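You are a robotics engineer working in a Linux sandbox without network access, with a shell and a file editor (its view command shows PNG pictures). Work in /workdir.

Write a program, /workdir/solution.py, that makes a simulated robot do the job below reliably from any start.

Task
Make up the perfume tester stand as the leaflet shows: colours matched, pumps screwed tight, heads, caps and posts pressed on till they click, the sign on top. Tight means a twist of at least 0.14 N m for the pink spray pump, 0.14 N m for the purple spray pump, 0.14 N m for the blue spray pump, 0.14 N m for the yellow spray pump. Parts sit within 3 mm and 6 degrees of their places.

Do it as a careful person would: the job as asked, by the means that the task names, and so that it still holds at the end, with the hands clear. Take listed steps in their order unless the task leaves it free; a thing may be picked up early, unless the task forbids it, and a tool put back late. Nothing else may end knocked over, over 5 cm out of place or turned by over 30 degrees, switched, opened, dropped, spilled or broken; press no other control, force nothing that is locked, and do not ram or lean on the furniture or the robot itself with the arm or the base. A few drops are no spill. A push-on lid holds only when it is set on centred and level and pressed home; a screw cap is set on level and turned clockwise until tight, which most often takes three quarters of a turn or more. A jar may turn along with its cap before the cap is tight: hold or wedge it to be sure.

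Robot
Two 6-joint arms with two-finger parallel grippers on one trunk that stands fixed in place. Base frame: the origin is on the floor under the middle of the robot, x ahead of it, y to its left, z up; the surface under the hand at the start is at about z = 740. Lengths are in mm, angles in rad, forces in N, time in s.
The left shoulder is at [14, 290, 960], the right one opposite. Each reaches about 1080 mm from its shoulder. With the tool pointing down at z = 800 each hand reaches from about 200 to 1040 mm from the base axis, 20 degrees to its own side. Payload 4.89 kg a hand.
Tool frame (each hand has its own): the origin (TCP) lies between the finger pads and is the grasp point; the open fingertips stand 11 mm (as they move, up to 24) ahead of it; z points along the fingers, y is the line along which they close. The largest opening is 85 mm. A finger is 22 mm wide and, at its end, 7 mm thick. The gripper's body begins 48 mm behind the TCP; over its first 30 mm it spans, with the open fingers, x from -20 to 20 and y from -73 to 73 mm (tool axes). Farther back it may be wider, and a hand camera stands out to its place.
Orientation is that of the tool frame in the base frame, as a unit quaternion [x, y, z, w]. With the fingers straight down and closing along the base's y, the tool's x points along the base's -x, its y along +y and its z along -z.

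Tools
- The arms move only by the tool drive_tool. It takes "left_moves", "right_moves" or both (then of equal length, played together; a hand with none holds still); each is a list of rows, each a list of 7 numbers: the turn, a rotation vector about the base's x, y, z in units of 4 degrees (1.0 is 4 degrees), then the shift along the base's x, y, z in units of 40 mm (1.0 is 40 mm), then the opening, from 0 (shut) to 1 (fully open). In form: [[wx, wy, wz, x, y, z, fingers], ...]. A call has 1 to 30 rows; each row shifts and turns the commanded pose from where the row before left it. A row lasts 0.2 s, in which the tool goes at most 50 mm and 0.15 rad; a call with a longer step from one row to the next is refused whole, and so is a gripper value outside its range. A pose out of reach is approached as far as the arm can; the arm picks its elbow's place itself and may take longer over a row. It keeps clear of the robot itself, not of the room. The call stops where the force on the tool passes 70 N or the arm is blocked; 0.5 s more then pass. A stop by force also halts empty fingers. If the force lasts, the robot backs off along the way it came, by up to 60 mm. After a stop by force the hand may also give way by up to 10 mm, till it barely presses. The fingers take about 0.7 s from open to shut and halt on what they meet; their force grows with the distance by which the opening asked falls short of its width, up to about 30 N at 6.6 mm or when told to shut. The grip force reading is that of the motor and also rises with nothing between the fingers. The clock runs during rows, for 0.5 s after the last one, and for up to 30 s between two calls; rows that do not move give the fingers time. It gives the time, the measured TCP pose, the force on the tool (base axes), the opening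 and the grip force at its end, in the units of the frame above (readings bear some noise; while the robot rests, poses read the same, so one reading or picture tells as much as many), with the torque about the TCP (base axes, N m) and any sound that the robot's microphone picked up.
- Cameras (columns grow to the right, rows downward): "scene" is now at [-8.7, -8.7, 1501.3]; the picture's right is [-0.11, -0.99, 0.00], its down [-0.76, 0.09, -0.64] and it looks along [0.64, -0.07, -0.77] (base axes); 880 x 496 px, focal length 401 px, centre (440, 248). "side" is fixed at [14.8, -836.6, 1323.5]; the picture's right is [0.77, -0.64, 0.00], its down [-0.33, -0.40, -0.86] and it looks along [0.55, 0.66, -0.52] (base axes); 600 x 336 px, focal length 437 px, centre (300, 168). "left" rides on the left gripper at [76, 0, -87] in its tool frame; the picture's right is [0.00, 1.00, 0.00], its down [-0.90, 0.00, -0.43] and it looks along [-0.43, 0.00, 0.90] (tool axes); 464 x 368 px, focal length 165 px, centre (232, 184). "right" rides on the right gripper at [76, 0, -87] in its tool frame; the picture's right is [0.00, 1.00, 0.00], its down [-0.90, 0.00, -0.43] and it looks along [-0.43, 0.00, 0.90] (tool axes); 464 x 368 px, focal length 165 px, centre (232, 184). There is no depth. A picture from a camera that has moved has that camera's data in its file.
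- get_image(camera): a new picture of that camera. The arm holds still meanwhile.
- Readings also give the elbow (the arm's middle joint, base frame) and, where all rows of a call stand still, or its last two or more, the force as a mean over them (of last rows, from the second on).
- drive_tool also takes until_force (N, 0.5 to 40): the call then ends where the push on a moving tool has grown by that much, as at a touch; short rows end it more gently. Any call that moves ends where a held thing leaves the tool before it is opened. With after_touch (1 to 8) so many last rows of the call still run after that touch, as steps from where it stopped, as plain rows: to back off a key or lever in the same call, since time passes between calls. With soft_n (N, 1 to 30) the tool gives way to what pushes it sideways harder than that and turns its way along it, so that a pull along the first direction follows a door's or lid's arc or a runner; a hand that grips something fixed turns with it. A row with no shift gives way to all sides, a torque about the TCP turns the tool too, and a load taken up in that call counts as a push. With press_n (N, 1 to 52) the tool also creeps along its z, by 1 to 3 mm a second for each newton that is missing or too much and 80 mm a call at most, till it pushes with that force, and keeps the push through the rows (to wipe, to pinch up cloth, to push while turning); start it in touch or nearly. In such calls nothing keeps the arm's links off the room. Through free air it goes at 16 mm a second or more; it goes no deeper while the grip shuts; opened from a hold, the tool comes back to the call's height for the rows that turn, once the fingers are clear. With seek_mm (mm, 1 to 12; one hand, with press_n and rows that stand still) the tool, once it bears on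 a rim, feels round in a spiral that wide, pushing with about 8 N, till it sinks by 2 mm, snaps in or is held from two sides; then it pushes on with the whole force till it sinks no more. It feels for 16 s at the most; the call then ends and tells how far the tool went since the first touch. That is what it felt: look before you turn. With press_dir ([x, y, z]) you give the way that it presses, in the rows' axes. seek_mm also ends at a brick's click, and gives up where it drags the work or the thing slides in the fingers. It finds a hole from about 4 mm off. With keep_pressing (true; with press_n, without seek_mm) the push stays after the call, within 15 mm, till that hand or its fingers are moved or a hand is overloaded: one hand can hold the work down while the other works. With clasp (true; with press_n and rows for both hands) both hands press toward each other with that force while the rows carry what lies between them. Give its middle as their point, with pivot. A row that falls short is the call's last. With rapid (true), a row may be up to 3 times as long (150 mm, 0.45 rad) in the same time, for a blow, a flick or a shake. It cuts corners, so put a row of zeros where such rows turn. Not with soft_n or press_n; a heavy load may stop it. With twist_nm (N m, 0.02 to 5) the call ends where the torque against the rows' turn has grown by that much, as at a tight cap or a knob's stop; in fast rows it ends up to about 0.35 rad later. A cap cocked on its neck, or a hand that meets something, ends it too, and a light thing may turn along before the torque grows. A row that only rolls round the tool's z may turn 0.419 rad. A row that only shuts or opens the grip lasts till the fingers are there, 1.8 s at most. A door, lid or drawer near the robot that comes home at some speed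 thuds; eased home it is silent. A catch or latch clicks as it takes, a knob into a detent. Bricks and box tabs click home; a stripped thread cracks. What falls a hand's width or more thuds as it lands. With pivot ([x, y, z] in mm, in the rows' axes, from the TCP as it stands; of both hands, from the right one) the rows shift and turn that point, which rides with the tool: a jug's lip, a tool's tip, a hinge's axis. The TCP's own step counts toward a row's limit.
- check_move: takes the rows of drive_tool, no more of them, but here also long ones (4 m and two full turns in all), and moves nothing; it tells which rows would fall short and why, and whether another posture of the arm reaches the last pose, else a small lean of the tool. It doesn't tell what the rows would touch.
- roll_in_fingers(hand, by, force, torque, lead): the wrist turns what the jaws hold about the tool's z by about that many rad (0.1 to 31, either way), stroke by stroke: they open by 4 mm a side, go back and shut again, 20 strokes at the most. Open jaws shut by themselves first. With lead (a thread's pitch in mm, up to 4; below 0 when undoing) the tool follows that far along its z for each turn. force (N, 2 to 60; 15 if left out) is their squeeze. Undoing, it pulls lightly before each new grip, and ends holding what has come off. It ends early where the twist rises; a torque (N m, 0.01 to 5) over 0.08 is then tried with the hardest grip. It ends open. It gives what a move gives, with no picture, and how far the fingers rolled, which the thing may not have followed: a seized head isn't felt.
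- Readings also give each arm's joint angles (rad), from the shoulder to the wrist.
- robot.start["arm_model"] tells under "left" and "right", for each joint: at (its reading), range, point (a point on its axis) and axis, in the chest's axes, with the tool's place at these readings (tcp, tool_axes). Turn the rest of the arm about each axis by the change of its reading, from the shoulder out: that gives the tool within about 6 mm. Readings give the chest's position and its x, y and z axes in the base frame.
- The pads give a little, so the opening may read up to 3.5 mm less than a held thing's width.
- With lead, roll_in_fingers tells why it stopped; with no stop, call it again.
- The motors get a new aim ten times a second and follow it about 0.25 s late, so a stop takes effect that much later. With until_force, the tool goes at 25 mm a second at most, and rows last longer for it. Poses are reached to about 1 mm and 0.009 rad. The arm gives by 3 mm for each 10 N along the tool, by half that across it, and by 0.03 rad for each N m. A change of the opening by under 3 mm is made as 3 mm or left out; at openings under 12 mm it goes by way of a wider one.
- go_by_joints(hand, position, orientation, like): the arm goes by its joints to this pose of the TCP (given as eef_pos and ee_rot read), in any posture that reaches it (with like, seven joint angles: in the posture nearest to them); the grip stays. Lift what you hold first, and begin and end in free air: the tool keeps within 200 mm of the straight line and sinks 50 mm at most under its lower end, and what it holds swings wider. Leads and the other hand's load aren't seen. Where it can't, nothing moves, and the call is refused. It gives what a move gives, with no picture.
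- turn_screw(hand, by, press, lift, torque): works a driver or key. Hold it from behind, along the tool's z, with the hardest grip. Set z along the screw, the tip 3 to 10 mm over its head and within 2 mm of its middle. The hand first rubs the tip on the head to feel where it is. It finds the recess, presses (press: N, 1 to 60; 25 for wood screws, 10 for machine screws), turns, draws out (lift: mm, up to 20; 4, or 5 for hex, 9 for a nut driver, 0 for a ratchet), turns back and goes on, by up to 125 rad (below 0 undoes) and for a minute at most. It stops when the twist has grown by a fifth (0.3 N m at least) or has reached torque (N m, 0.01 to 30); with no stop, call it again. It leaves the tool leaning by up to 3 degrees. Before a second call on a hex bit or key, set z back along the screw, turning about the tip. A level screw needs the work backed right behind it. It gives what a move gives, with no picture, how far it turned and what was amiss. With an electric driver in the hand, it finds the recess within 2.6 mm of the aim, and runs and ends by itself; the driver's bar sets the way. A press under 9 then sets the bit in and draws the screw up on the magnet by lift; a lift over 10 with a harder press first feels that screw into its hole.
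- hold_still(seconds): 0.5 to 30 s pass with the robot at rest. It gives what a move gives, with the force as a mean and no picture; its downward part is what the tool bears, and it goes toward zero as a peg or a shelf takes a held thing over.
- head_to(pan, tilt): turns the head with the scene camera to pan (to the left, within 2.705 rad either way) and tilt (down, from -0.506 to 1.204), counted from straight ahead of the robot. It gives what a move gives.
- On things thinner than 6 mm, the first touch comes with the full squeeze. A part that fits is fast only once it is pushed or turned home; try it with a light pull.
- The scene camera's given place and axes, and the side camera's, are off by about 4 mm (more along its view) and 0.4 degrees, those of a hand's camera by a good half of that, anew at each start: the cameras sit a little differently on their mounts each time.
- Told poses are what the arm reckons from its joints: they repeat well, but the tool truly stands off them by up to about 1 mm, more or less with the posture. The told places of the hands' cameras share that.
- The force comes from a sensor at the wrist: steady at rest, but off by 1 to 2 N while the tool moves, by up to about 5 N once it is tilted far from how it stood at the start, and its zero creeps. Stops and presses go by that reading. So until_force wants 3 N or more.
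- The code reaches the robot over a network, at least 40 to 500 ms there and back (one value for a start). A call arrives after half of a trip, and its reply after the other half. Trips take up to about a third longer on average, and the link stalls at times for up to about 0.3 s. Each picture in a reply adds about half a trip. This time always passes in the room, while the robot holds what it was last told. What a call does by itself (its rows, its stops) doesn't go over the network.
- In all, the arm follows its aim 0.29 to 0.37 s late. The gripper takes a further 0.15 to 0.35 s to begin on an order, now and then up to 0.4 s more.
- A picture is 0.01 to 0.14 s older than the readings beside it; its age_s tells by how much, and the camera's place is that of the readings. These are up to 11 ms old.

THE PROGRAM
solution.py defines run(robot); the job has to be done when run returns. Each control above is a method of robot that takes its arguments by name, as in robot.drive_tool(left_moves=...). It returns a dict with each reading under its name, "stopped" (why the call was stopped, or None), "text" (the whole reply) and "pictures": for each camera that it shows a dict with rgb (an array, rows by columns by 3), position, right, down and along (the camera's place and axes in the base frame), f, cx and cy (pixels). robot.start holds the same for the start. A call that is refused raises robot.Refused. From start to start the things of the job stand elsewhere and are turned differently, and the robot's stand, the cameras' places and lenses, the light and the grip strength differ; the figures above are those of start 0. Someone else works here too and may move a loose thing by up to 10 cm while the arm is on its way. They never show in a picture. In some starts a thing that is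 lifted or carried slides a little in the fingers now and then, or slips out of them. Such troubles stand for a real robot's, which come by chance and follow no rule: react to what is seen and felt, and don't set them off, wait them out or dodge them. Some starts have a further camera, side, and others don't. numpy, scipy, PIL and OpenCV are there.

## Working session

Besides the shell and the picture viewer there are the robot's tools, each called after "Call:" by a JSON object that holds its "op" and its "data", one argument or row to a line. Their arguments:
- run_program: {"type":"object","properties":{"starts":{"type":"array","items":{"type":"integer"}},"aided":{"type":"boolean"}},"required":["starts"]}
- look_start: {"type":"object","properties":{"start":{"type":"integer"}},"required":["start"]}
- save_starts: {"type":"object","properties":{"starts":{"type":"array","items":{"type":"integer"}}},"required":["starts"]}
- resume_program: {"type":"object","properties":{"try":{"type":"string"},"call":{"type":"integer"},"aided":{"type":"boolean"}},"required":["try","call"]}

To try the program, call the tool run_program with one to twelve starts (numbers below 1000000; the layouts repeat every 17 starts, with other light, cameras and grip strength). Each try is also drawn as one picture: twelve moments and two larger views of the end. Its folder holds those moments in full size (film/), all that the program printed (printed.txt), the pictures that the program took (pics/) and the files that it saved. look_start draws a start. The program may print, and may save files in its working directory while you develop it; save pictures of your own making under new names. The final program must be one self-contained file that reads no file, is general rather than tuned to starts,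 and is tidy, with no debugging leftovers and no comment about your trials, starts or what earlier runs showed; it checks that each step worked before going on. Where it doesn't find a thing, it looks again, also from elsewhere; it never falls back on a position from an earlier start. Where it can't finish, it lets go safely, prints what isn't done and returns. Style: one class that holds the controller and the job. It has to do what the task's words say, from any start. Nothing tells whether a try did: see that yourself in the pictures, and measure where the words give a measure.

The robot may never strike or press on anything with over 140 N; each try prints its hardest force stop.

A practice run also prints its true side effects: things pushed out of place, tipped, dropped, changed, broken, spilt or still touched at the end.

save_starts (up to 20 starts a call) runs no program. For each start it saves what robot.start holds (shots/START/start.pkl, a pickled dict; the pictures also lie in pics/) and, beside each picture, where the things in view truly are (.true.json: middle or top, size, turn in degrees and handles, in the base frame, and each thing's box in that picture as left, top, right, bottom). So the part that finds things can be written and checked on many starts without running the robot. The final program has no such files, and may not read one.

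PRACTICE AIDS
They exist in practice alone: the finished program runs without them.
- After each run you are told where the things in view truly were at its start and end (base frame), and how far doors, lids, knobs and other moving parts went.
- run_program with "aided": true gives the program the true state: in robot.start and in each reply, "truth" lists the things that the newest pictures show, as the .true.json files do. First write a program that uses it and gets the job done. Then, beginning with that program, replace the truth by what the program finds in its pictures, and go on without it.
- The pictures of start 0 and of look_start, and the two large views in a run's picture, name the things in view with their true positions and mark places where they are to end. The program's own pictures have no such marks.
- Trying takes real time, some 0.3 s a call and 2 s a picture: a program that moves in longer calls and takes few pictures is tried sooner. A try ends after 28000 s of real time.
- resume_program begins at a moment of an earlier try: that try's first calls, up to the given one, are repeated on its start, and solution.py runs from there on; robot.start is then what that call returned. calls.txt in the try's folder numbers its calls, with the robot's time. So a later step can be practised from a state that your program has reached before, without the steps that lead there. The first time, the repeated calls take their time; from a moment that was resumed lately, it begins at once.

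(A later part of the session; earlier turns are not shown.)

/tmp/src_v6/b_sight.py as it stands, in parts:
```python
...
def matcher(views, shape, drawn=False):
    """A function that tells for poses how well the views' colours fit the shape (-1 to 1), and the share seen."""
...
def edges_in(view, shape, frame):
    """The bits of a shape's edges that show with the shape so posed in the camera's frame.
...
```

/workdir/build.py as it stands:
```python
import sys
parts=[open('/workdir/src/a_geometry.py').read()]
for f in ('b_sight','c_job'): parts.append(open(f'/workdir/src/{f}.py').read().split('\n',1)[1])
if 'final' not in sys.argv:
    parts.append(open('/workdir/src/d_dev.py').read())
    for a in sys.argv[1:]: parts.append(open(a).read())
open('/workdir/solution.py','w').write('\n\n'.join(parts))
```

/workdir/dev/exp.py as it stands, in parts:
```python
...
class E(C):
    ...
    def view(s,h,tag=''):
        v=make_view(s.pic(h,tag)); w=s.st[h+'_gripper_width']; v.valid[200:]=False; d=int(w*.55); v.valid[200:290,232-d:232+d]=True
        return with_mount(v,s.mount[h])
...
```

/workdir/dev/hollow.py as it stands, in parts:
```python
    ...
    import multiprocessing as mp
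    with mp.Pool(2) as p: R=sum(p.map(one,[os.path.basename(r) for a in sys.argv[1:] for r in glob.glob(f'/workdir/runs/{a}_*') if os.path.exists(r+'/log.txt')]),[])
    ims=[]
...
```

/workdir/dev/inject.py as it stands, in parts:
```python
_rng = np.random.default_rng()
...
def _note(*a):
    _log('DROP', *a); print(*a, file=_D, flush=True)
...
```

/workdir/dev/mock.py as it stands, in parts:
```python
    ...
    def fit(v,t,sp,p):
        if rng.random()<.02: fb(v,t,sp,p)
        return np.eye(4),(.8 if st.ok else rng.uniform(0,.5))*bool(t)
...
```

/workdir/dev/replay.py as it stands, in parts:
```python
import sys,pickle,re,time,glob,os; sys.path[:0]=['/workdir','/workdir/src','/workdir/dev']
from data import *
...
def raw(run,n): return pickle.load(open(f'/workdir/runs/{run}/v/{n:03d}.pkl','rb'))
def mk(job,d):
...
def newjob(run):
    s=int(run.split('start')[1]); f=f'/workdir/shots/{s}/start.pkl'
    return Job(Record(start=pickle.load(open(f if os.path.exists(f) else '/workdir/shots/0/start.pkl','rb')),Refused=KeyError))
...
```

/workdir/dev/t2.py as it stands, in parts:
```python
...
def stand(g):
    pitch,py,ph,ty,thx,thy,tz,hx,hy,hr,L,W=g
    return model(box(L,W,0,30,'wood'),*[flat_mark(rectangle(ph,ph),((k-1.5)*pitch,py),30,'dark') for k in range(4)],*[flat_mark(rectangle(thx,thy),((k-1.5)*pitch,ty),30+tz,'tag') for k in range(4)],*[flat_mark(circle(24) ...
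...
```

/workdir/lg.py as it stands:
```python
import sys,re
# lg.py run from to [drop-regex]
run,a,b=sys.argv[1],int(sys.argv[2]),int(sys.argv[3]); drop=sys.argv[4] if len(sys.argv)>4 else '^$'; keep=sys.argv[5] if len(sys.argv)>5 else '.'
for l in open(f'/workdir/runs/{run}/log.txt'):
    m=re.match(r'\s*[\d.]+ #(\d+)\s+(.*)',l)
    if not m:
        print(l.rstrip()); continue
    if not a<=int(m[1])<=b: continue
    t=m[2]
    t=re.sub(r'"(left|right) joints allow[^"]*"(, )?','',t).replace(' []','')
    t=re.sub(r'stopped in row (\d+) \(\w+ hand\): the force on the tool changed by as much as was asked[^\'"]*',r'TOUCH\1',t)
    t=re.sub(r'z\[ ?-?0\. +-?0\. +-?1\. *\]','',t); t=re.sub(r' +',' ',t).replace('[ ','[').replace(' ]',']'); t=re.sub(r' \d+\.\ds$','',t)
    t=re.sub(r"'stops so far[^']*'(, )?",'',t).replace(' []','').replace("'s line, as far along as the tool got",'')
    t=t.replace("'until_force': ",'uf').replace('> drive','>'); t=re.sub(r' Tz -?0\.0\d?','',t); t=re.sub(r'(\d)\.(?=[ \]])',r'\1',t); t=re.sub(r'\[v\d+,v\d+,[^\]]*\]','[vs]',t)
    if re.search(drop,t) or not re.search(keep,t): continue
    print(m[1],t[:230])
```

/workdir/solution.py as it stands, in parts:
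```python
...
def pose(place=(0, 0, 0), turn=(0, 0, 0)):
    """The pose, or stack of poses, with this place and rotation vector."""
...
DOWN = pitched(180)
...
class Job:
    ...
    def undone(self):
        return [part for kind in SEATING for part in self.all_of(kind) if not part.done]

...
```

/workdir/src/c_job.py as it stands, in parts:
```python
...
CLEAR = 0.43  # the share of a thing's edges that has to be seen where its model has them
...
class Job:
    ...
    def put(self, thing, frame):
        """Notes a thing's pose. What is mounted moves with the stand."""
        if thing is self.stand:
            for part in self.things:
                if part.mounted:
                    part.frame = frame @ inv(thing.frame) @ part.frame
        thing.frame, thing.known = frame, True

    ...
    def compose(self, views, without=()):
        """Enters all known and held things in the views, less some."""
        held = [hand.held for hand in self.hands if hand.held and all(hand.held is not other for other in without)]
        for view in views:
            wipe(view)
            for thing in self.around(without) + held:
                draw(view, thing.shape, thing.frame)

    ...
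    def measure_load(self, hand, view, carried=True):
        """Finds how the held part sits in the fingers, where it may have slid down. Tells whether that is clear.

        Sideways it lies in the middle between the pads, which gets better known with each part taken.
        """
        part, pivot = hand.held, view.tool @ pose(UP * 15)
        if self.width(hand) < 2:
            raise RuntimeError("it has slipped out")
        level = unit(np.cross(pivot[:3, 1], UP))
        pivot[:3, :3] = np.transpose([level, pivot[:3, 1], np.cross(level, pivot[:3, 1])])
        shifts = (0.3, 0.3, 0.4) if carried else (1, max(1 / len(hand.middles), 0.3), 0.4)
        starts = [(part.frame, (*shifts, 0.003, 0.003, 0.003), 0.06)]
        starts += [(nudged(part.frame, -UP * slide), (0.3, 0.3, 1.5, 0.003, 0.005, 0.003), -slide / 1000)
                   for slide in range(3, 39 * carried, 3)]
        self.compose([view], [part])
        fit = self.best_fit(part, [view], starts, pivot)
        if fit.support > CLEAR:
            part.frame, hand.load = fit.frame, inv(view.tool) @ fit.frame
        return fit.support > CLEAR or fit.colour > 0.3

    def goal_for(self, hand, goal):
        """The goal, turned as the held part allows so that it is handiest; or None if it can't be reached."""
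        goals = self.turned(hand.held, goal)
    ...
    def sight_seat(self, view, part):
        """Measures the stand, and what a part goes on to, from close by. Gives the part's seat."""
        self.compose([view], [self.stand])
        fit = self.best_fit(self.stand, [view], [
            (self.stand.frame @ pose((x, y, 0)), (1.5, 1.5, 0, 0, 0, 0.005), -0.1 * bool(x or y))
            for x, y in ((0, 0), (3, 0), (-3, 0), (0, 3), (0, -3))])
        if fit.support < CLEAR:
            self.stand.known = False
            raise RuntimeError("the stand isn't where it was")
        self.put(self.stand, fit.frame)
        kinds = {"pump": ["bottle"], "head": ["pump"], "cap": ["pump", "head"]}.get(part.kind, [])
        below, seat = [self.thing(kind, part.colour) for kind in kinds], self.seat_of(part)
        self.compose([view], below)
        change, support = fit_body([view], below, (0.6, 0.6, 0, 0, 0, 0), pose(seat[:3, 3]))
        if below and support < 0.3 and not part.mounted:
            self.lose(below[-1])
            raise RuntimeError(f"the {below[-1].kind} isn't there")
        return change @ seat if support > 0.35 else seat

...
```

```bash
cd /workdir && export OMP_NUM_THREADS=1 OPENBLAS_NUM_THREADS=1 && python build.py && timeout 570 python dev/simplan.py $(seq 0 16) > /tmp/simplan_new.txt 2>&1; cat /tmp/simplan_new.txt | cut -c1-240
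```

```text
0 bo: r2/0 l2/0 l2/0 l2/0 | pu: r5/-45 r6/-60 r6/-60 r6/-60 | he: r3/0 r3/0 r3/0 r4/0 | ca: r1/0 r1/0 r1/0 r1/0 | po: l3/0 l4/0 | si: l2/0 42s
1 bo: l1/0 l1/0 l1/0 l2/0 | pu: r4/-45 r5/-45 r5/-60 r9/-45 | he: r3/0 r3/0 r4/0 r4/0 | ca: r2/0 r2/0 r2/0 r1/0 | po: l2/0 l2/0 | si: l1/0 56s
2 bo: l1/0 l1/0 l2/0 l2/0 | pu: Rl11/-90T l5/-45 l18/-45~-15 Rr11/-90~15 r6/-60 Rr15/-105T~-15 l6/-45 | he: r4/0 r3/0 r3/0 r7/-15 | ca: r2/0 r1/0 r1/0 r1/0 | po: l2/0 l4/-15 | si: r2/0 104s
3 bo: l2/0 l2/0 l3/0 l2/-15 | pu: r5/-45 r5/-60 Rr6/-75 l6/-45 Rr6/-90 l5/-45 | he: r4/0 r3/0 r3/0 r3/0 | ca: r2/0 r1/0 r2/0 r1/0 | po: l2/0 l4/-15 | si: r2/0 81s
4 bo: l1/0 l2/0 l2/0 l2/0 | pu: r5/-60 r6/-60 r7/-60 r7/-60 | he: r3/0 r4/0 r3/0 r3/0 | ca: r2/0 r1/0 r1/0 r2/0 | po: l2/0 l4/-15 | si: l2/0 41s
5 bo: l1/0 l1/0 l2/0 l2/15 | pu: r5/-45 r4/-45 r6/-60 r7/-60 | he: r3/0 r3/0 r3/0 r4/0 | ca: r2/0 r2/0 r1/0 r1/0 | po: l2/0 l2/0 | si: l1/0 33s
6 bo: l2/0 l2/0 r2/0 r2/0 | pu: r5/-45 r5/-60 r11/-60 Rr5/-75 r5/-45 | he: r3/0 r3/0 r4/0 r10/0 | ca: r1/0 r1/0 r1/0 r1/0 | po: l3/0 r6/-30 | si: r4/-15 85s
7 bo: l1/0 l1/0 l2/0 l2/0 | pu: r4/-45 Rr7/-90 r5/-45 Rr6/-90 r6/-60 Rr6/-75 l6/-45 | he: l3/0 r4/0 r3/0 r3/0 | ca: r2/0 r2/0 r1/0 r1/0 | po: l2/0 l2/0 | si: l1/0 104s
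8 bo: l1/0 l1/0 l1/0 l2/0 | pu: r4/-45 r4/-60 r6/-60 Rr7/-90 r5/-45 | he: r4/0 r3/0 r3/0 r3/0 | ca: r2/0 l2/0 r2/0 r3/0 | po: l2/0 l2/0 | si: l1/0 49s
9 bo: l1/0 l2/0 l2/0 l3/-15 | pu: r5/-45 r5/-45 r6/-45 r12/-45 | he: r3/0 r3/0 r3/0 r5/-15 | ca: r1/0 r1/0 r3/15 r4/15 | po: l2/0 l3/0 | si: r2/0 44s
10 bo: l2/0 r2/0 l2/0 l3/-15 | pu: r4/-45 r7/-60 Rr7/-90 r4/-45 l16/-60 | he: r4/0 r3/0 r3/0 r3/0 | ca: r1/0 r1/0 r1/0 r2/0 | po: l2/0 l2/0 | si: l1/0 54s
11 bo: r2/0 r2/0 r1/0 l4/0 | pu: r5/-60 Rr6/-75 r4/-45 Rr7/-90 r5/-45 Rr8/-105 r5/-45 | he: r3/0 r3/0 r3/0 r3/0 | ca: r1/0 r1/0 r1/0 r2/0 | po: l2/0 l4/-15 | si: r2/0 93s
12 bo: l2/0 l2/0 l2/0 r2/0 | pu: r5/-45 l5/-60 r12/-60 r13/-75 | he: r3/0 r3/0 r3/0 r5/-15 | ca: r1/0 r1/0 r1/0 r1/0 | po: l2/0 l4/0 | si: l2/0 58s
13 bo: l1/0 l2/0 l2/0 l4/0 | pu: r7/-60 r7/-60 r13/-75 Rr5/-75 r7/-45 | he: r3/0 r3/0 r3/0 r3/0 | ca: r1/0 r2/0 r2/0 r3/15 | po: l2/0 l3/0 | si: l2/0 84s
14 bo: l2/0 l2/0 l2/0 r2/0 | pu: r5/-60 r5/-60 r5/-60 r10/-75 | he: r3/0 r3/0 r3/0 r10/15 | ca: r2/0 r2/0 r1/0 r1/0 | po: l3/0 l3/0 | si: l2/0 44s
```

```bash
cd /workdir && export OMP_NUM_THREADS=1 OPENBLAS_NUM_THREADS=1 && cat > dev/skip.py <<'E'
KINDS = ('post', 'sign')
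_gb0 = Job.get_bearings
def _gb(self, shift):
    _gb0(self, shift)
    for t in self.undone():
        if t.kind not in KINDS: t.done = True
Job.get_bearings = _gb
E
python build.py dev/inject.py dev/skip.py && python -c "import ast;ast.parse(open('solution.py').read())" && timeout 400 python dev/simplan.py 15 16 | cut -c1-240
```

```text
15 bo: l1/0 l1/0 l2/0 l2/0 | pu: r7/-45 r6/-60 r22/-45~-15 Rr12/90 r5/-45 | he: r3/0 r3/0 r4/0 r5/-15 | ca: r2/0 r1/0 r1/0 r1/0 | po: l2/0 l2/0 | si: l2/0 63s
16 bo: l1/0 l1/0 l1/0 l2/-15 | pu: r5/-60 r6/-60 Rr7/-90 l5/-45 Rr16/90 l6/-45 | he: r4/0 r3/0 r3/0 r4/0 | ca: r2/0 r2/0 r3/0 r4/-15 | po: l3/0 l3/-15 | si: r4/-30 91s
```

Call:
{"op": "run_program", "data": {
  "starts": [171,174,177,180,182],
  "aided": true
}}

```text
start 171: the program ran to its end; ended at 515 s after 236 calls; force stops 0; side effects: none; picture: runs/022_start171/film.png
truly, at the start (base frame, mm): tester stand middle [621.0, 43.0, 755.0], turned -90.0 degrees; pink perfume bottle middle [746.0, 243.0, 782.0], turned -89.0 degrees; purple perfume bottle middle [475.0, 251.0, 782.0], turned -101.0 degrees; blue perfume bottle middle [557.0, 465.0, 782.0], turned 142.0 degrees; yellow perfume bottle middle [681.0, 489.0, 782.0], turned 73.0 degrees; scent sign middle [760.0, 26.0, 765.0], turned 99.0 degrees; pink spray pump middle [481.0, -172.0, 755.0], turned -33.0 degrees; pink spray head middle [650.0, -192.0, 748.0], turned 75.0 degrees; pink dust cap middle [868.0, -293.0, 756.0], turned 19.0 degrees; purple spray pump middle [711.0, -294.0, 793.0], turned 105.0 degrees; purple spray head middle [494.0, 26.0, 748.0], turned 145.0 degrees; purple dust cap middle [470.0, -299.0, 756.0], turned 163.0 degrees; blue spray pump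 middle [547.0, -483.0, 755.0], turned -9.0 degrees; blue spray head middle [519.0, -52.0, 748.0], turned -45.0 degrees; blue dust cap middle [587.0, -272.0, 756.0], turned 22.0 degrees; yellow spray pump middle [628.0, -353.0, 755.0], turned -79.0 degrees
truly, at the end (base frame, mm): tester stand middle [621.0, 43.0, 755.0], turned -89.0 degrees; pink perfume bottle middle [746.0, 243.0, 782.0], turned -89.0 degrees; purple perfume bottle middle [475.0, 251.0, 782.0], turned -101.0 degrees; blue perfume bottle middle [557.0, 465.0, 782.0], turned 142.0 degrees; yellow perfume bottle middle [681.0, 489.0, 782.0], turned 73.0 degrees; scent sign middle [670.0, 43.0, 910.0], turned -89.0 degrees; pink spray pump middle [481.0, -172.0, 755.0], turned -33.0 degrees; pink spray head middle [650.0, -192.0, 748.0], turned 75.0 degrees; pink dust cap middle [868.0, -293.0, 756.0], turned 19.0 degrees; purple spray pump middle [711.0, -294.0, 793.0], turned 105.0 degrees; purple spray head middle [494.0, 26.0, 748.0], turned 145.0 degrees; purple dust cap middle [470.0, -299.0, 756.0], turned 163.0 degrees; blue spray pump middle [547.0, -483.0, 755.0], turned -9.0 degrees; blue spray head middle [519.0, -52.0, 748.0], turned -45.0 degrees; blue dust cap middle [587.0, -272.0, 756.0], turned 22.0 degrees; yellow spray pump middle [628.0, -353.0, 755.0], turned -79.0 degrees
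the post: let go on purpose
the post: let go on purpose
the sign: let go on purpose
The stand is made up.

start 174: the program ran to its end; ended at 834 s after 327 calls; force stops 0; side effects: none; picture: runs/022_start174/film.png
truly, at the start (base frame, mm): tester stand middle [586.0, -85.0, 755.0], turned -92.0 degrees; pink perfume bottle middle [625.0, 151.0, 782.0], turned 34.0 degrees; purple perfume bottle middle [592.0, 456.0, 782.0], turned -78.0 degrees; blue perfume bottle middle [813.0, 221.0, 782.0], turned 64.0 degrees; yellow perfume bottle middle [483.0, 167.0, 782.0], turned 157.0 degrees; scent sign middle [726.0, -89.0, 765.0], turned -109.0 degrees; pink spray pump middle [690.0, -552.0, 755.0], turned 29.0 degrees; pink spray head middle [591.0, -361.0, 748.0], turned 126.0 degrees; pink dust cap middle [503.0, -439.0, 756.0], turned 12.0 degrees; purple spray pump middle [711.0, -482.0, 755.0], turned 14.0 degrees; purple spray head middle [481.0, -79.0, 748.0], turned -138.0 degrees; purple dust cap middle [526.0, -541.0, 756.0], turned -109.0 degrees; blue spray pump middle [409.0, -42.0, 755.0], turned 40.0 degrees; blue spray head middle [556.0, -469.0, 748.0], turned 101.0 degrees; blue dust cap middle [464.0, -143.0, 756.0], turned -161.0 degrees; yellow spray pump middle [523.0, -294.0, 755.0], turned 153.0 degrees
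truly, at the end (base frame, mm): tester stand middle [585.0, -85.0, 755.0], turned -92.0 degrees; pink perfume bottle middle [625.0, 151.0, 782.0], turned 34.0 degrees; purple perfume bottle middle [592.0, 456.0, 782.0], turned -78.0 degrees; blue perfume bottle middle [816.0, 221.0, 782.0], turned 67.0 degrees; yellow perfume bottle middle [483.0, 167.0, 782.0], turned 157.0 degrees; scent sign middle [633.0, -86.0, 910.0], turned -92.0 degrees; pink spray pump middle [690.0, -552.0, 755.0], turned 29.0 degrees; pink spray head middle [591.0, -361.0, 748.0], turned 126.0 degrees; pink dust cap middle [503.0, -439.0, 756.0], turned 12.0 degrees; purple spray pump middle [711.0, -482.0, 755.0], turned 14.0 degrees; purple spray head middle [481.0, -79.0, 748.0], turned -138.0 degrees; purple dust cap middle [526.0, -541.0, 756.0], turned -109.0 degrees; blue spray pump middle [409.0, -42.0, 755.0], turned 40.0 degrees; blue spray head middle [556.0, -469.0, 748.0], turned 101.0 degrees; blue dust cap middle [464.0, -143.0, 756.0], turned -161.0 degrees; yellow spray pump middle [523.0, -294.0, 755.0], turned 153.0 degrees
the post: let go on purpose
the post: let go on purpose
the post: the stand isn't where it was
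the post: the stand isn't where it was
the post: stopped in row 13 (left hand): the held thing left the tool; the commanded pose is now the measured one
the post: there is no way to take it
the post: let go on purpose
the post: the fingers met something
The stand is made up.

start 177: the program ran to its end; ended at 652 s after 256 calls; force stops 0; side effects: none; picture: runs/022_start177/film.png
truly, at the start (base frame, mm): tester stand middle [538.0, -38.0, 755.0], turned -87.0 degrees; pink perfume bottle middle [517.0, 325.0, 782.0], turned 91.0 degrees; purple perfume bottle middle [479.0, 158.0, 782.0], turned -66.0 degrees; blue perfume bottle middle [675.0, 2.0, 782.0], turned -144.0 degrees; yellow perfume bottle middle [455.0, 222.0, 782.0], turned 110.0 degrees; scent sign middle [735.0, 198.0, 765.0], turned -87.0 degrees; pink spray pump middle [784.0, -390.0, 755.0], turned 134.0 degrees; pink spray head middle [394.0, -111.0, 748.0], turned 146.0 degrees; pink dust cap middle [472.0, -440.0, 756.0], turned -53.0 degrees; purple spray pump middle [590.0, -588.0, 755.0], turned 6.0 degrees; purple spray head middle [581.0, -366.0, 748.0], turned -58.0 degrees; purple dust cap middle [586.0, -227.0, 756.0], turned -13.0 degrees; blue spray pump middle [482.0, -250.0, 755.0], turned 48.0 degrees; blue spray head middle [587.0, -441.0, 748.0], turned -91.0 degrees; blue dust cap middle [733.0, -103.0, 756.0], turned -28.0 degrees; yellow spray pump middle [760.0, -259.0, 755.0], turned -136.0 degrees
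truly, at the end (base frame, mm): tester stand middle [538.0, -38.0, 755.0], turned -87.0 degrees; pink perfume bottle middle [517.0, 325.0, 782.0], turned 91.0 degrees; purple perfume bottle middle [479.0, 158.0, 782.0], turned -66.0 degrees; blue perfume bottle middle [675.0, 2.0, 782.0], turned -144.0 degrees; yellow perfume bottle middle [455.0, 222.0, 782.0], turned 110.0 degrees; scent sign middle [587.0, -35.0, 910.0], turned 93.0 degrees; pink spray pump middle [784.0, -390.0, 755.0], turned 134.0 degrees; pink spray head middle [394.0, -111.0, 748.0], turned 146.0 degrees; pink dust cap middle [472.0, -440.0, 756.0], turned -53.0 degrees; purple spray pump middle [590.0, -588.0, 755.0], turned 6.0 degrees; purple spray head middle [581.0, -366.0, 748.0], turned -58.0 degrees; purple dust cap middle [586.0, -227.0, 756.0], turned -13.0 degrees; blue spray pump middle [482.0, -250.0, 755.0], turned 48.0 degrees; blue spray head middle [587.0, -441.0, 748.0], turned -91.0 degrees; blue dust cap middle [733.0, -103.0, 756.0], turned -28.0 degrees; yellow spray pump middle [760.0, -259.0, 755.0], turned -136.0 degrees
the post: let go on purpose
the post: let go on purpose
the post: the stand isn't where it was
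the post: the stand isn't where it was
the sign: let go on purpose
The stand is made up.

start 180: the program ran to its end; ended at 532 s after 255 calls; force stops 0; side effects: none; picture: runs/022_start180/film.png
truly, at the start (base frame, mm): tester stand middle [509.0, -46.0, 755.0], turned 84.0 degrees; pink perfume bottle middle [676.0, 136.0, 782.0], turned 78.0 degrees; purple perfume bottle middle [514.0, 153.0, 782.0], turned 145.0 degrees; blue perfume bottle middle [388.0, -204.0, 782.0], turned -158.0 degrees; yellow perfume bottle middle [516.0, 412.0, 782.0], turned 89.0 degrees; scent sign middle [746.0, -21.0, 765.0], turned -59.0 degrees; pink spray pump middle [561.0, -291.0, 755.0], turned -59.0 degrees; pink spray head middle [528.0, -415.0, 748.0], turned 46.0 degrees; pink dust cap middle [595.0, -455.0, 756.0], turned -13.0 degrees; purple spray pump middle [455.0, -346.0, 755.0], turned 114.0 degrees; purple spray head middle [760.0, -196.0, 748.0], turned -75.0 degrees; purple dust cap middle [437.0, -487.0, 756.0], turned -154.0 degrees; blue spray pump middle [756.0, -251.0, 755.0], turned -176.0 degrees; blue spray head middle [867.0, -443.0, 748.0], turned 163.0 degrees; blue dust cap middle [675.0, -202.0, 756.0], turned -10.0 degrees; yellow spray pump middle [575.0, -572.0, 755.0], turned 140.0 degrees
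truly, at the end (base frame, mm): tester stand middle [509.0, -46.0, 755.0], turned 84.0 degrees; pink perfume bottle middle [676.0, 136.0, 782.0], turned 78.0 degrees; purple perfume bottle middle [514.0, 153.0, 782.0], turned 145.0 degrees; blue perfume bottle middle [388.0, -204.0, 782.0], turned -158.0 degrees; yellow perfume bottle middle [516.0, 412.0, 782.0], turned 89.0 degrees; scent sign middle [642.0, -66.0, 749.0], turned -89.0 degrees; pink spray pump middle [561.0, -291.0, 755.0], turned -59.0 degrees; pink spray head middle [528.0, -415.0, 748.0], turned 46.0 degrees; pink dust cap middle [595.0, -455.0, 756.0], turned -13.0 degrees; purple spray pump middle [455.0, -346.0, 755.0], turned 114.0 degrees; purple spray head middle [778.0, -209.0, 748.0], turned -93.0 degrees; purple dust cap middle [437.0, -487.0, 756.0], turned -154.0 degrees; blue spray pump middle [756.0, -251.0, 755.0], turned -176.0 degrees; blue spray head middle [867.0, -443.0, 748.0], turned 163.0 degrees; blue dust cap middle [845.0, -121.0, 753.0], turned -160.0 degrees; yellow spray pump middle [575.0, -572.0, 755.0], turned 140.0 degrees
the post: let go on purpose
the post: let go on purpose
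the sign: let go on purpose
the sign: it isn't found
The stand is made up.

start 182: the program ran to its end; ended at 555 s after 263 calls; force stops 0; side effects: none; picture: runs/022_start182/film.png
truly, at the start (base frame, mm): tester stand middle [527.0, -113.0, 755.0], turned -93.0 degrees; pink perfume bottle middle [645.0, 284.0, 782.0], turned 160.0 degrees; purple perfume bottle middle [711.0, 75.0, 782.0], turned 130.0 degrees; blue perfume bottle middle [413.0, 56.0, 782.0], turned -80.0 degrees; yellow perfume bottle middle [584.0, 107.0, 782.0], turned 158.0 degrees; scent sign middle [788.0, -26.0, 765.0], turned -85.0 degrees; pink spray pump middle [672.0, -101.0, 755.0], turned 56.0 degrees; pink spray head middle [409.0, -481.0, 748.0], turned -102.0 degrees; pink dust cap middle [687.0, -252.0, 756.0], turned -57.0 degrees; purple spray pump middle [744.0, -241.0, 755.0], turned 101.0 degrees; purple spray head middle [534.0, -329.0, 748.0], turned -134.0 degrees; purple dust cap middle [529.0, -621.0, 756.0], turned -9.0 degrees; blue spray pump middle [503.0, -430.0, 755.0], turned -119.0 degrees; blue spray head middle [720.0, -622.0, 748.0], turned 56.0 degrees; blue dust cap middle [409.0, -255.0, 756.0], turned -97.0 degrees; yellow spray pump middle [542.0, -556.0, 755.0], turned 171.0 degrees
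truly, at the end (base frame, mm): tester stand middle [528.0, -114.0, 755.0], turned -93.0 degrees; pink perfume bottle middle [645.0, 284.0, 782.0], turned 160.0 degrees; purple perfume bottle middle [711.0, 75.0, 782.0], turned 130.0 degrees; blue perfume bottle middle [413.0, 56.0, 782.0], turned -80.0 degrees; yellow perfume bottle middle [584.0, 107.0, 782.0], turned 158.0 degrees; scent sign middle [576.0, -117.0, 910.0], turned 87.0 degrees; pink spray pump middle [672.0, -101.0, 755.0], turned 56.0 degrees; pink spray head middle [409.0, -481.0, 748.0], turned -102.0 degrees; pink dust cap middle [766.0, -316.0, 756.0], turned -11.0 degrees; purple spray pump middle [755.0, -239.0, 752.0], turned 13.0 degrees; purple spray head middle [534.0, -329.0, 748.0], turned -134.0 degrees; purple dust cap middle [529.0, -621.0, 756.0], turned -9.0 degrees; blue spray pump middle [503.0, -430.0, 755.0], turned -119.0 degrees; blue dust cap middle [409.0, -255.0, 756.0], turned -97.0 degrees; yellow spray pump middle [542.0, -556.0, 755.0], turned 171.0 degrees; yellow spray head middle [489.0, -334.0, 748.0], turned -148.0 degrees
the post: let go on purpose
the post: there is no way to take it
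the post: let go on purpose
the sign: let go on purpose
The stand is made up.
```

```bash
cd /workdir && for s in 171 174 177 180 182; do echo == $s; cat runs/022_start$s/drops.txt; done; python lg.py 022_start177 0 400 '^$' 'advance|!!|the stand|lose|DROP' | sed -n 1,70p
```

```text
== 171
the post pace 15 at 16 [691. 266. 844.] low 25 inland 195 up 1.00 -> [693. 272. 819.] moved 7 z [-0. -0.  1.] 
the post pace 15 at 4 [677. 364. 869.] low 50 inland 125 up 1.00 -> [627. 275. 747.] moved 102 z [-0.5  -0.87 -0.  ] 
the post to the wall [ -1. -16.   0.]
the sign pace 15 at 3 [761.  25. 854.] low 89 inland 274 up 1.00 -> [761.  27. 765.] moved 2 z [-0.  0.  1.] 
== 174
the post pace 15 at 25 [637.  34. 882.] low 63 inland 214 up 1.00 -> [737. -21. 752.] moved 114 z [-0.35 -0.94  0.03] 
the post pace 15 at 1 [666. 300. 869.] low 50 inland 75 up 1.00 -> [780. 205. 747.] moved 149 z [-0.2  -0.98  0.  ] 
the stand NOT FOUND stopped in row 13 (left hand): the held thing left the tool; the commanded pose is now the measured one
the sign pace 15 at 11 [698.   1. 825.] low 60 inland 254 up 1.00 -> [694.   4. 765.] moved 5 z [-0.  0.  1.] 
== 177
the post pace 15 at 48 [ 590. -147.  882.] low 62 inland 192 up 1.00 -> [ 501. -167.  779.] moved 91 z [-1.   -0.06 -0.01] 
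the post pace 15 at 15 [591. 108. 874.] low 55 inland 172 up 1.00 -> [619. 165. 819.] moved 64 z [-0.  0.  1.] 
the sign pace 15 at 40 [586. -35. 965.] low 200 inland 188 up 1.00 -> [587. -35. 911.] moved 1 z [0. 0. 1.] mounted
== 180
the post pace 15 at 28 [484.  90. 917.] low 98 inland 57 up 1.00 -> [632. 234. 819.] moved 206 z [-0.  0.  1.] 
the post pace 15 at 48 [ 456. -139.  874.] low 55 inland 76 up 1.00 -> [ 454. -146.  849.] moved 7 z [-0.  0.  1.] 
the sign pace 15 at 25 [582. -70. 869.] low 104 inland 185 up 1.00 NOT FOUND it isn't found
== 182
the post pace 15 at 17 [508. 119. 844.] low 25 inland 43 up 1.00 -> [510. 124. 819.] moved 5 z [ 0. -0.  1.] 
the post to the wall [ -3. -85.   0.]
the post pace 15 at 30 [ 611. -181.  874.] low 55 inland 217 up 1.00 -> [ 676. -323.  747.] moved 156 z [-0.82 -0.57 -0.  ] 
the sign pace 15 at 7 [794. -84. 809.] low 44 inland 231 up 1.00 -> [795. -84. 765.] moved 1 z [-0.  0.  1.] 
26 search the stand [vs] inf -> [[537.98 -40.38 740]y-86.7,0.70]
26 measure the stand [vs] [4,4,0,0,0,0.05] -> 0.59 d[-1 0.19 0] r[0 0 0.05] [536.98 -40.19 740]y-86.6
51 advance the post plan(the post left cost=2.5 w=7.9 lean=-0 at=[660.36 310.24 908.53]y-8.3)
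64 lose the post
64 !! insert RuntimeError('let go on purpose')
64 !! advance RuntimeError('let go on purpose')
65 advance the post None
84 DROP the post pace 15 at 48 [590 -147 882] low 62 inland 192 up 1.00 -> [501 -167 779] moved 91 z [-1 -0.06 -0.01] 
84 advance the post plan(the post left cost=2.4 w=7.9 lean=-0 at=[660.31 249.96 908.53]y-18.1)
97 lose the post
97 !! insert RuntimeError('let go on purpose')
97 !! advance RuntimeError('let go on purpose')
98 advance the post None
116 DROP the post pace 15 at 15 [591 108 874] low 55 inland 172 up 1.00 -> [619 165 819] moved 64 z [-0 0 1] 
116 advance the post plan(the post left cost=4.1 w=7.9 lean=-0 at=[618.9 165.43 902.53]y76.4)
129 best_fit the stand [v49] sup 0.92 col 0.58 d[0.42 -0.37 0] r[0 0 0.03]
131 best_fit the stand [v50] sup 0.92 col 0.60 d[0.03 0.14 -0] r[0 0 0.03]
142 best_fit the stand [v51] sup 0.91 col 0.60 d[-0.09 0.1 0] r[-0 0 -0.1]
142 advance the post plan(the post right cost=12.7 w=7.9 lean=-75 at=[424.57 -172.03 795.4]z[0.27 0 -0.96]y-176.4)
159 best_fit the stand [v55] sup 0.00 col 0.00 d[0 0 0] r[0 0 0]
159 !! insert RuntimeError("the stand isn't where it was")
159 !! advance RuntimeError("the stand isn't where it was")
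160 advance the post None
160 locate the stand
171 search the stand [vs] 300 -> [[539.03 -38.84 740]y-86.6,0.79]
171 measure the stand [vs] [4,4,0,0,0,0.05] -> 0.92 d[-0.53 0 0] r[-0 0 0.02] [538.5 -38.84 740]y-86.6
171 advance the post None
175 best_fit the stand [v60] sup 0.00 col 0.00 d[0 0 0] r[0 0 0]
175 !! insert RuntimeError("the stand isn't where it was")
175 !! advance RuntimeError("the stand isn't where it was")
176 advance the post None
176 locate the stand
186 search the stand [vs] 300 -> [[538.68 -38.63 740]y-86.6,0.79]
186 measure the stand [vs] [4,4,0,0,0,0.05] -> 0.92 d[-0.19 -0.09 0] r[-0 0 0.02] [538.49 -38.72 740]y-86.6
186 advance the post None
196 advance the post plan(the post right cost=25.7 w=14 lean=-45 at=[679.33 -133.18 765.81]z[0.63 -0.32 -0.71]y152.8)
209 best_fit the stand [v69] sup 0.99 col 0.60 d[-0.09 0.09 0] r[-0 -0 0.25]
211 best_fit the stand [v70] sup 0.99 col 0.62 d[-0.3 0.08 -0] r[-0 -0 0.02]
221 best_fit the stand [v71] sup 0.99 col 0.70 d[0.2 0.16 0] r[-0 0 -0.04]
221 advance the sign plan(the sign left cost=1.9 w=18 lean=-0 at=[737.05 169.12 788.47]y92.5)
235 lose the sign
235 !! insert RuntimeError('let go on purpose')
235 !! advance RuntimeError('let go on purpose')
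236 advance the sign None
244 DROP the sign pace 15 at 40 [586 -35 965] low 200 inland 188 up 1.00 -> [587 -35 911] moved 1 z [0 0 1] mounted
244 advance the sign None
246 best_fit the stand [v79] sup 0.98 col 0.69 d[0.06 -0.5 -0] r[-0 0 -0.21]
```

```bash
cd /workdir && grep -c "stand isn't where" runs/02[01]*/log.txt; python lg.py 022_start174 110 330 '^$' 'advance|!!|the stand|lose|DROP|left the tool|examine|shove' | sed -n 1,70p
```

```text
runs/020_start124/log.txt:0
runs/020_start127/log.txt:0
runs/020_start130/log.txt:0
runs/020_start167/log.txt:8
runs/021_start170/log.txt:0
runs/021_start173/log.txt:0
runs/021_start176/log.txt:0
runs/021_start179/log.txt:0
125 best_fit the stand [v47] sup 0.00 col 0.00 d[0 0 0] r[0 0 0]
125 !! insert RuntimeError("the stand isn't where it was")
125 !! advance RuntimeError("the stand isn't where it was")
126 advance the post None
126 locate the stand
138 search the stand [vs] 300 -> [[585.96 -85.82 740]y-92.1,0.78]
138 measure the stand [vs] [4,4,0,0,0,0.05] -> 0.82 d[-0.69 1.01 -0] r[-0 -0 0.24] [585.27 -84.81 740]y-91.9
138 advance the post None
145 best_fit the stand [v52] sup 0.00 col 0.00 d[0 0 0] r[0 0 0]
145 !! insert RuntimeError("the stand isn't where it was")
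145 !! advance RuntimeError("the stand isn't where it was")
146 advance the post None
146 locate the stand
148 > l 30 [550.4, 295.4, 915.3] F [1.2, 0.4, 1.0] w 0.0 28.5 ['stopped in row 13 (left hand): the held thing left the tool; the commanded pose is now the measured one']
148 !! park RuntimeError('stopped in row 13 (left hand): the held thing left the tool; the commanded pose is now the measured one')
148 !! locate RuntimeError('stopped in row 13 (left hand): the held thing left the tool; the commanded pose is now the measured one')
148 DROP the stand NOT FOUND stopped in row 13 (left hand): the held thing left the tool; the commanded pose is now the measured one
148 !! advance RuntimeError('stopped in row 13 (left hand): the held thing left the tool; the commanded pose is now the measured one')
149 lose the post
151 advance the post None
151 locate the stand
160 search the stand [vs] 300 -> [[585.41 -85.45 740]y-92.1,0.79]
160 measure the stand [vs] [4,4,0,0,0,0.05] -> 0.84 d[-0.08 0.76 0] r[-0 -0 0.21] [585.33 -84.69 740]y-91.9
160 advance the post None
179 examine the post -> False d[120 -4.22 -0] r[-0 0 -177.08] [654.65 292.52 746.72]z[-1 0.02 0]y178.8
188 examine the post -> True d[-2.03 -0.38 0] r[0 0 0.94] [497.33 296.6 746.72]z[1 -0.03 -0]y-1.6
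188 advance the post plan(the post left cost=26.8 w=14 lean=-60 at=[606.09 293.51 767.5]z[-0.5 0.01 -0.87]y-1.6)
203 best_fit the stand [v72] sup 0.99 col 0.33 d[0.1 0.27 0] r[0 -0 -0.07]
205 best_fit the stand [v73] sup 0.99 col 0.39 d[0.04 0.25 0] r[0 -0 -0.01]
217 best_fit the stand [v74] sup 0.97 col 0.59 d[-0.35 0.17 -0] r[0 -0 -0.09]
217 advance the post None
217 shove the post
217 !! plan_shove RuntimeError('there is no way to take it')
217 !! shove RuntimeError('there is no way to take it')
217 !! advance RuntimeError('there is no way to take it')
218 advance the post plan(the sign right RELAY cost=5.1 w=18 lean=-15 at=[715.16 -119.27 790.47]z[0.09 0.24 -0.97]y70.8)
231 lose the sign
231 !! set_down RuntimeError('let go on purpose')
231 !! advance RuntimeError('let go on purpose')
232 advance the post plan(the post right cost=14.4 w=7.9 lean=-75 at=[709.49 -93.24 768.71]z[0.11 0.21 -0.97]y-110.0)
239 lose the post
239 !! fetch RuntimeError('the fingers met something')
239 !! advance RuntimeError('the fingers met something')
240 advance the post None
255 examine the post -> True d[-38.9 -109.14 -0] r[0 0 -179.9] [716.5 -72.02 746.72]z[0.34 0.94 0]y69.9
255 advance the post plan(the post right cost=27.0 w=14 lean=-75 at=[749.64 18.76 767]z[-0.09 -0.24 -0.97]y69.9)
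269 best_fit the stand [v90] sup 0.97 col 0.04 d[0.78 -0.77 0] r[-0 -0 0.08]
271 best_fit the stand [v91] sup 0.99 col 0.04 d[-0.04 0.52 -0] r[-0 -0 0.07]
282 best_fit the stand [v92] sup 0.89 col 0.62 d[0.08 0.01 -0] r[0 0 -0.06]
282 advance the sign None
302 examine the sign -> True d[-2.16 -8.48 0] r[-0 0 179.95] [693.95 4.48 740]y76.0
302 DROP the sign pace 15 at 11 [698 1 825] low 60 inland 254 up 1.00 -> [694 4 765] moved 5 z [-0 0 1] 
302 advance the sign plan(the sign left cost=6.0 w=18 lean=-30 at=[702.16 37.48 790.73]z[-0.12 -0.49 -0.87]y-104.0)
316 best_fit the stand [v104] sup 0.96 col 0.52 d[-1.01 -0.14 0] r[0 0 -0.04]
318 best_fit the stand [v105] sup 0.96 col 0.53 d[0.04 -0.29 0] r[0 0 -0.02]
324 best_fit the stand [v106] sup 0.97 col 0.65 d[-0.03 0.3 -0] r[0 0 0.02]
```

View /workdir/runs/022_start180/film.png

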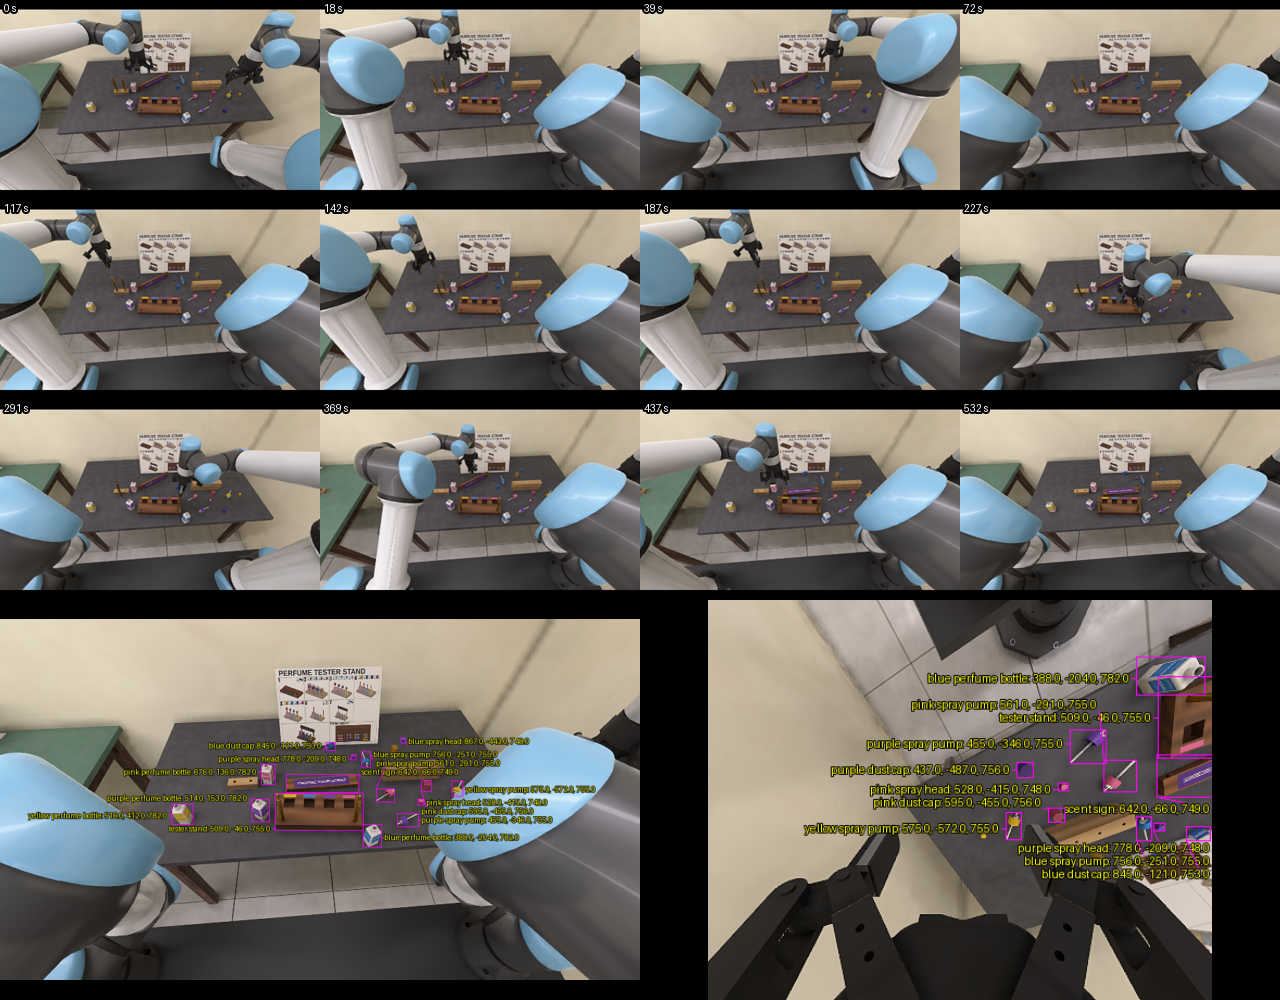

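```bash
cd /workdir && export OMP_NUM_THREADS=1 OPENBLAS_NUM_THREADS=1 && cat dev/replay.py && python lg.py 020_start167 0 3000 '^$' "advance .*plan|stand isn't|best_fit the stand .* sup 0.[0-5]" | grep -B2 "sup 0" | head -20; cat > /tmp/share.py <<'E'
import sys; sys.path[:0]=['/workdir/dev']
from replay import *
def one(run):
    out=[]; L=open(f'/workdir/runs/{run}/log.txt').read(); job=newjob(run)
    for m in re.finditer(r'best_fit the stand \[v(\d+)\] sup ([\d.]+)',L):
        d=raw(run,int(m[1])); 
        if not d['held']: continue
        lean=np.degrees(np.arccos(-d['tool'][2,2]))
        if lean<50 and float(m[2])>.7: continue
        h=next(h for h in job.hands if h.name==d['hand']); h.twist=inv(d['told'])@d['frame']; v=mk(job,d)
        for t,(k,c_,F,kn,mm) in zip(job.things,d['things']): t.frame,t.known,t.mounted=F,kn,mm
        job.compose([v],[job.stand]); s=job.stand
        out.append((round(float(matcher([v],s.shape)(s.frame[None])[1][0]),3),len(edges_in(v,s.shape,inv(v.frame)@s.frame)),float(m[2]),round(lean),job.things[d['held']].kind,run,m[1]))
    return out
import multiprocessing as mp
with mp.Pool(2) as p: R=sum(p.map(one,[os.path.basename(r) for a in sys.argv[1:] for r in glob.glob(f'/workdir/runs/{a}_*') if os.path.exists(r+'/log.txt')]),[])
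print(len(R))
for r in sorted(R)[:40]: print(*r)
print([r for r in sorted(R)[40:] if r[2]<.7])
E
python /tmp/share.py 017 020 021 022
```

```text
import sys,pickle,re,time,glob,os; sys.path[:0]=['/workdir','/workdir/src','/workdir/dev']
from data import *
from c_job import *
import c_job
def raw(run,n): return pickle.load(open(f'/workdir/runs/{run}/v/{n:03d}.pkl','rb'))
def mk(job,d):
    rgb=cv2.imdecode(d['png'],1); hand=next((h for h in job.hands if h.name==d['hand']),None)
    v=Record(rgb=rgb,size=np.array(rgb.shape[1::-1]),told=d['told'],frame=d['told'],focal=d['focal'],centre=d['centre'],hand_depth=np.full(rgb.shape[:2],np.inf,'f4'),hand=hand,tool=d['tool'],d=Record(**d))
    wipe(v)
    if hand:
        job.align(v); draw(v,gripper(round(d['width'])),d['tool']); v.hand_depth=v.depth
    g=table_colour(v); G=job.greys.setdefault(d['hand'] or 'scene',[])
    if g is not None: G.append(g)
    sort_colours(v,np.median(G,0) if G else np.full(3,90.))
    return v
def newjob(run):
    s=int(run.split('start')[1]); f=f'/workdir/shots/{s}/start.pkl'
    return Job(Record(start=pickle.load(open(f if os.path.exists(f) else '/workdir/shots/0/start.pkl','rb')),Refused=KeyError))
def groups(run):
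    G=[[]]
    for l in open(f'/workdir/runs/{run}/log.txt'):
        m=re.search(r'look (\d+)',l)
        if m: G[-1].append(int(m[1]))
        elif re.search('search the (leaflet|stand)| calibrate ',l) and G[-1]:
            G.append([])
            if len(G)==5: break
    return G[:4]
def bearings(run,stop=False):
    job=newjob(run); G=groups(run); job.views=[]
    def nxt(*a):
        V=[mk(job,raw(run,n)) for n in G.pop(0)]; job.views+=V; return V
    job.park=lambda h:None; job.look=lambda h=None:nxt()[0]; job.survey=nxt; job.sweep=nxt
    if stop: job.spot_missing=lambda views,*a:setattr(job,'used',views)
    job.get_bearings(); return job
def truth_of(views):
    T={}
    for v in views:
        for t in v.d.truth or []:
            if key_of(t['name']): T.setdefault(key_of(t['name']),true_pose(t))
    return T
def report(job):
    T=truth_of(job.views); bad=[]; E=[]
    for t in job.things:
        if t.frame is None or not t.known: bad.append(t.name+' none'); continue
        if t.kind=='post':
            if abs(t.frame[2,3]-765.5)>2: bad.append(f'post {t.frame[:3,3].round()}')
        F=T.get((t.kind,t.colour))
        if F is None: continue
        e=norm(F[:3,3]-t.frame[:3,3]); a=np.degrees(np.arccos(np.clip(F[:3,2]@t.frame[:3,2],-1,1))); E.append(e)
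        if t.kind=='bottle': a=abs((np.degrees(np.arctan2(*(F[:3,:3].T@t.frame[:3,0])[1::-1]))+45)%90-45)
        if e>5 or a>10: bad.append(f'{t.name} {e:.0f}mm {a:.0f}d')
    return f'med {np.median(E):.1f} n={len(E)}',bad
RUNS=['008_start0']+[f'010_start{s}' for s in range(1,13)]
def one(run):
    t=time.process_time(); job=bearings(run); return run,*report(job),f'{time.process_time()-t:.0f}s'
if __name__=='__main__':
    import multiprocessing as mp
    with mp.Pool(2) as p:
        for r in p.imap(one,sys.argv[1:] or RUNS): print(*r,flush=True)
714 advance blue head plan(blue head right cost=19.3 w=15.8 lean=-30 at=[631.42 -254.89 769.57]z[0.34 0.37 -0.87]y47.7)
739 advance purple head plan(purple head right cost=20.4 w=15.8 lean=90 at=[653.31 -361.79 768.67]y-150.5)
755 best_fit the stand [v258] sup 0.00 col 0.00 d[0 0 0] r[0 0 0]
755 !! insert RuntimeError("the stand isn't where it was")
755 !! advance RuntimeError("the stand isn't where it was")
767 best_fit the stand [v263] sup 0.00 col 0.00 d[0 0 0] r[0 0 0]
--
767 !! advance RuntimeError("the stand isn't where it was")
784 advance purple head plan(purple head right cost=24.1 w=15.8 lean=90 at=[617.52 102.09 768.67]y127.3)
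797 best_fit the stand [v272] sup 0.00 col 0.00 d[0 0 0] r[0 0 0]
797 !! insert RuntimeError("the stand isn't where it was")
797 !! advance RuntimeError("the stand isn't where it was")
809 best_fit the stand [v277] sup 0.00 col 0.00 d[0 0 0] r[0 0 0]
147
0.0 0 0.0 75 post 022_start174 47
0.0 0 0.0 75 post 022_start174 52
0.0 0 0.0 75 post 022_start177 55
0.0 0 0.0 75 post 022_start177 60
0.0 0 0.0 90 head 020_start167 258
0.0 0 0.0 90 head 020_start167 263
0.0 0 0.0 90 head 020_start167 272
0.0 0 0.0 90 head 020_start167 277
0.004 37 0.97 75 post 022_start174 90
0.008 93 0.99 75 post 022_start174 91
0.02 54 0.97 75 pump 017_start32 58
0.021 69 0.94 60 post 021_start170 359
0.031 110 0.87 75 cap 021_start170 333
0.032 109 0.91 60 post 021_start170 360
0.035 86 0.86 75 pump 017_start32 59
0.052 108 0.88 75 head 021_start170 157
0.052 196 0.85 75 head 021_start170 219
0.055 208 0.93 75 pump 020_start130 132
0.057 141 0.9 75 pump 020_start167 169
0.057 158 0.75 75 head 021_start179 161
0.061 188 0.77 75 cap 021_start170 334
0.062 132 0.84 75 head 021_start176 135
0.063 46 0.98 75 head 021_start176 145
0.063 126 0.92 75 pump 020_start167 168
0.065 139 0.87 75 head 021_start173 146
0.066 137 0.8 75 head 021_start170 158
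0.069 48 0.98 75 head 021_start173 152
0.075 202 0.67 75 head 021_start179 162
0.075 245 0.78 75 head 021_start170 220
0.076 180 0.92 60 pump 017_start27 70
0.077 62 0.93 75 head 021_start173 153
0.079 53 0.96 75 head 021_start176 146
0.08 152 0.9 60 pump 017_start27 69
0.08 158 0.89 60 pump 017_start28 59
0.081 105 0.92 75 head 021_start173 140
0.089 146 0.99 60 post 022_start174 72
0.091 134 0.86 75 head 021_start173 141
0.092 156 0.9 60 pump 021_start170 63
0.093 210 0.76 75 head 021_start170 171
0.093 239 0.91 75 pump 020_start130 133
[(0.12, 157, 0.69, 60, 'pump', '021_start176', '53'), (0.133, 359, 0.69, 60, 'pump', '021_start170', '50'), (0.155, 233, 0.68, 60, 'pump', '017_start36', '71'), (0.399, 282, 0.68, 0, 'post', '017_start32', '142'), (0.523, 414, 0.63, 15, 'sign', '017_start40', '139'), (0.526, 371, 0.67, 0, 'sign', '017_start43', '139'), (0.526, 386, 0.67, 0, 'sign', '017_start36', '158'), (0.527, 366, 0.66, 0, 'sign', '017_start29', '139'), (0.529, 367, 0.64, 0, 'sign', '017_start28', '162'), (0.529, 374, 0.69, 0, 'sign', '017_start43', '138'), (0.53, 372, 0.66, 0, 'sign', '017_start29', '138'), (0.53, 440, 0.63, 0, 'post', '017_start32', '135'), (0.534, 441, 0.68, 0, 'post', '017_start32', '136'), (0.535, 357, 0.65, 0, 'sign', '017_start28', '161'), (0.538, 410, 0.64, 0, 'sign', '017_start32', '147'), (0.538, 422, 0.6, 15, 'sign', '017_start40', '138'), (0.553, 485, 0.68, 30, 'post', '017_start40', '132'), (0.561, 475, 0.67, 30, 'post', '017_start40', '133')]
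```

```bash
cd /workdir && export OMP_NUM_THREADS=1 OPENBLAS_NUM_THREADS=1 && python - <<'E'
p='src/c_job.py'; s=open(p).read()
def rep(a,b):
    global s
    assert s.count(a)==1,(s.count(a),a)
    s=s.replace(a,b)
rep('''        if fit.support < CLEAR:
            self.stand.known = False
            raise RuntimeError("the stand isn't where it was")
        self.put(self.stand, fit.frame)
''','''        if fit.support > CLEAR:
            self.put(self.stand, fit.frame)
        elif len(edges_in(view, self.stand.shape, inv(view.frame) @ self.stand.frame)) > 20:
            self.stand.known = False
            raise RuntimeError("the stand isn't where it was")
''')
rep('''"""Measures the stand, and what a part goes on to, from close by. Gives the part's seat."""''','''"""Measures the stand and what a part goes on to, as far as they are in view. Gives the part's seat."""''')
open(p,'w').write(s)
E
cat > dev/flip.py <<'E'
KINDS = ('head', 'cap')
_gb0, _ex0 = Job.get_bearings, Job.examine
def _gb(self, shift):
    _gb0(self, shift)
    for t in self.undone():
        if t.kind in ('post', 'sign'): t.done = True
def _ex(self, part):
    r = _ex0(self, part)
    if r and part.kind in KINDS and abs(part.frame[2, 2]) < .5 and _rng.random() < .5:
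        part.frame = part.frame @ pose(2 * part.shape.middle[0]) @ DOWN; _note(part.name, 'guess reversed')
    return r
Job.get_bearings, Job.examine = _gb, _ex
E
python build.py dev/inject.py dev/flip.py && python dev/mock.py 0 2>&1 | tail -3; python build.py dev/inject.py dev/flip.py; tail -3 solution.py
```

```text
    for r in p.imap_unordered(test,range(int(sys.argv[1]),int(sys.argv[2]))): print(*r,flush=True)
                                                              ~~~~~~~~^^^
IndexError: list index out of range
        part.frame = part.frame @ pose(2 * part.shape.middle[0]) @ DOWN; _note(part.name, 'guess reversed')
    return r
Job.get_bearings, Job.examine = _gb, _ex
```

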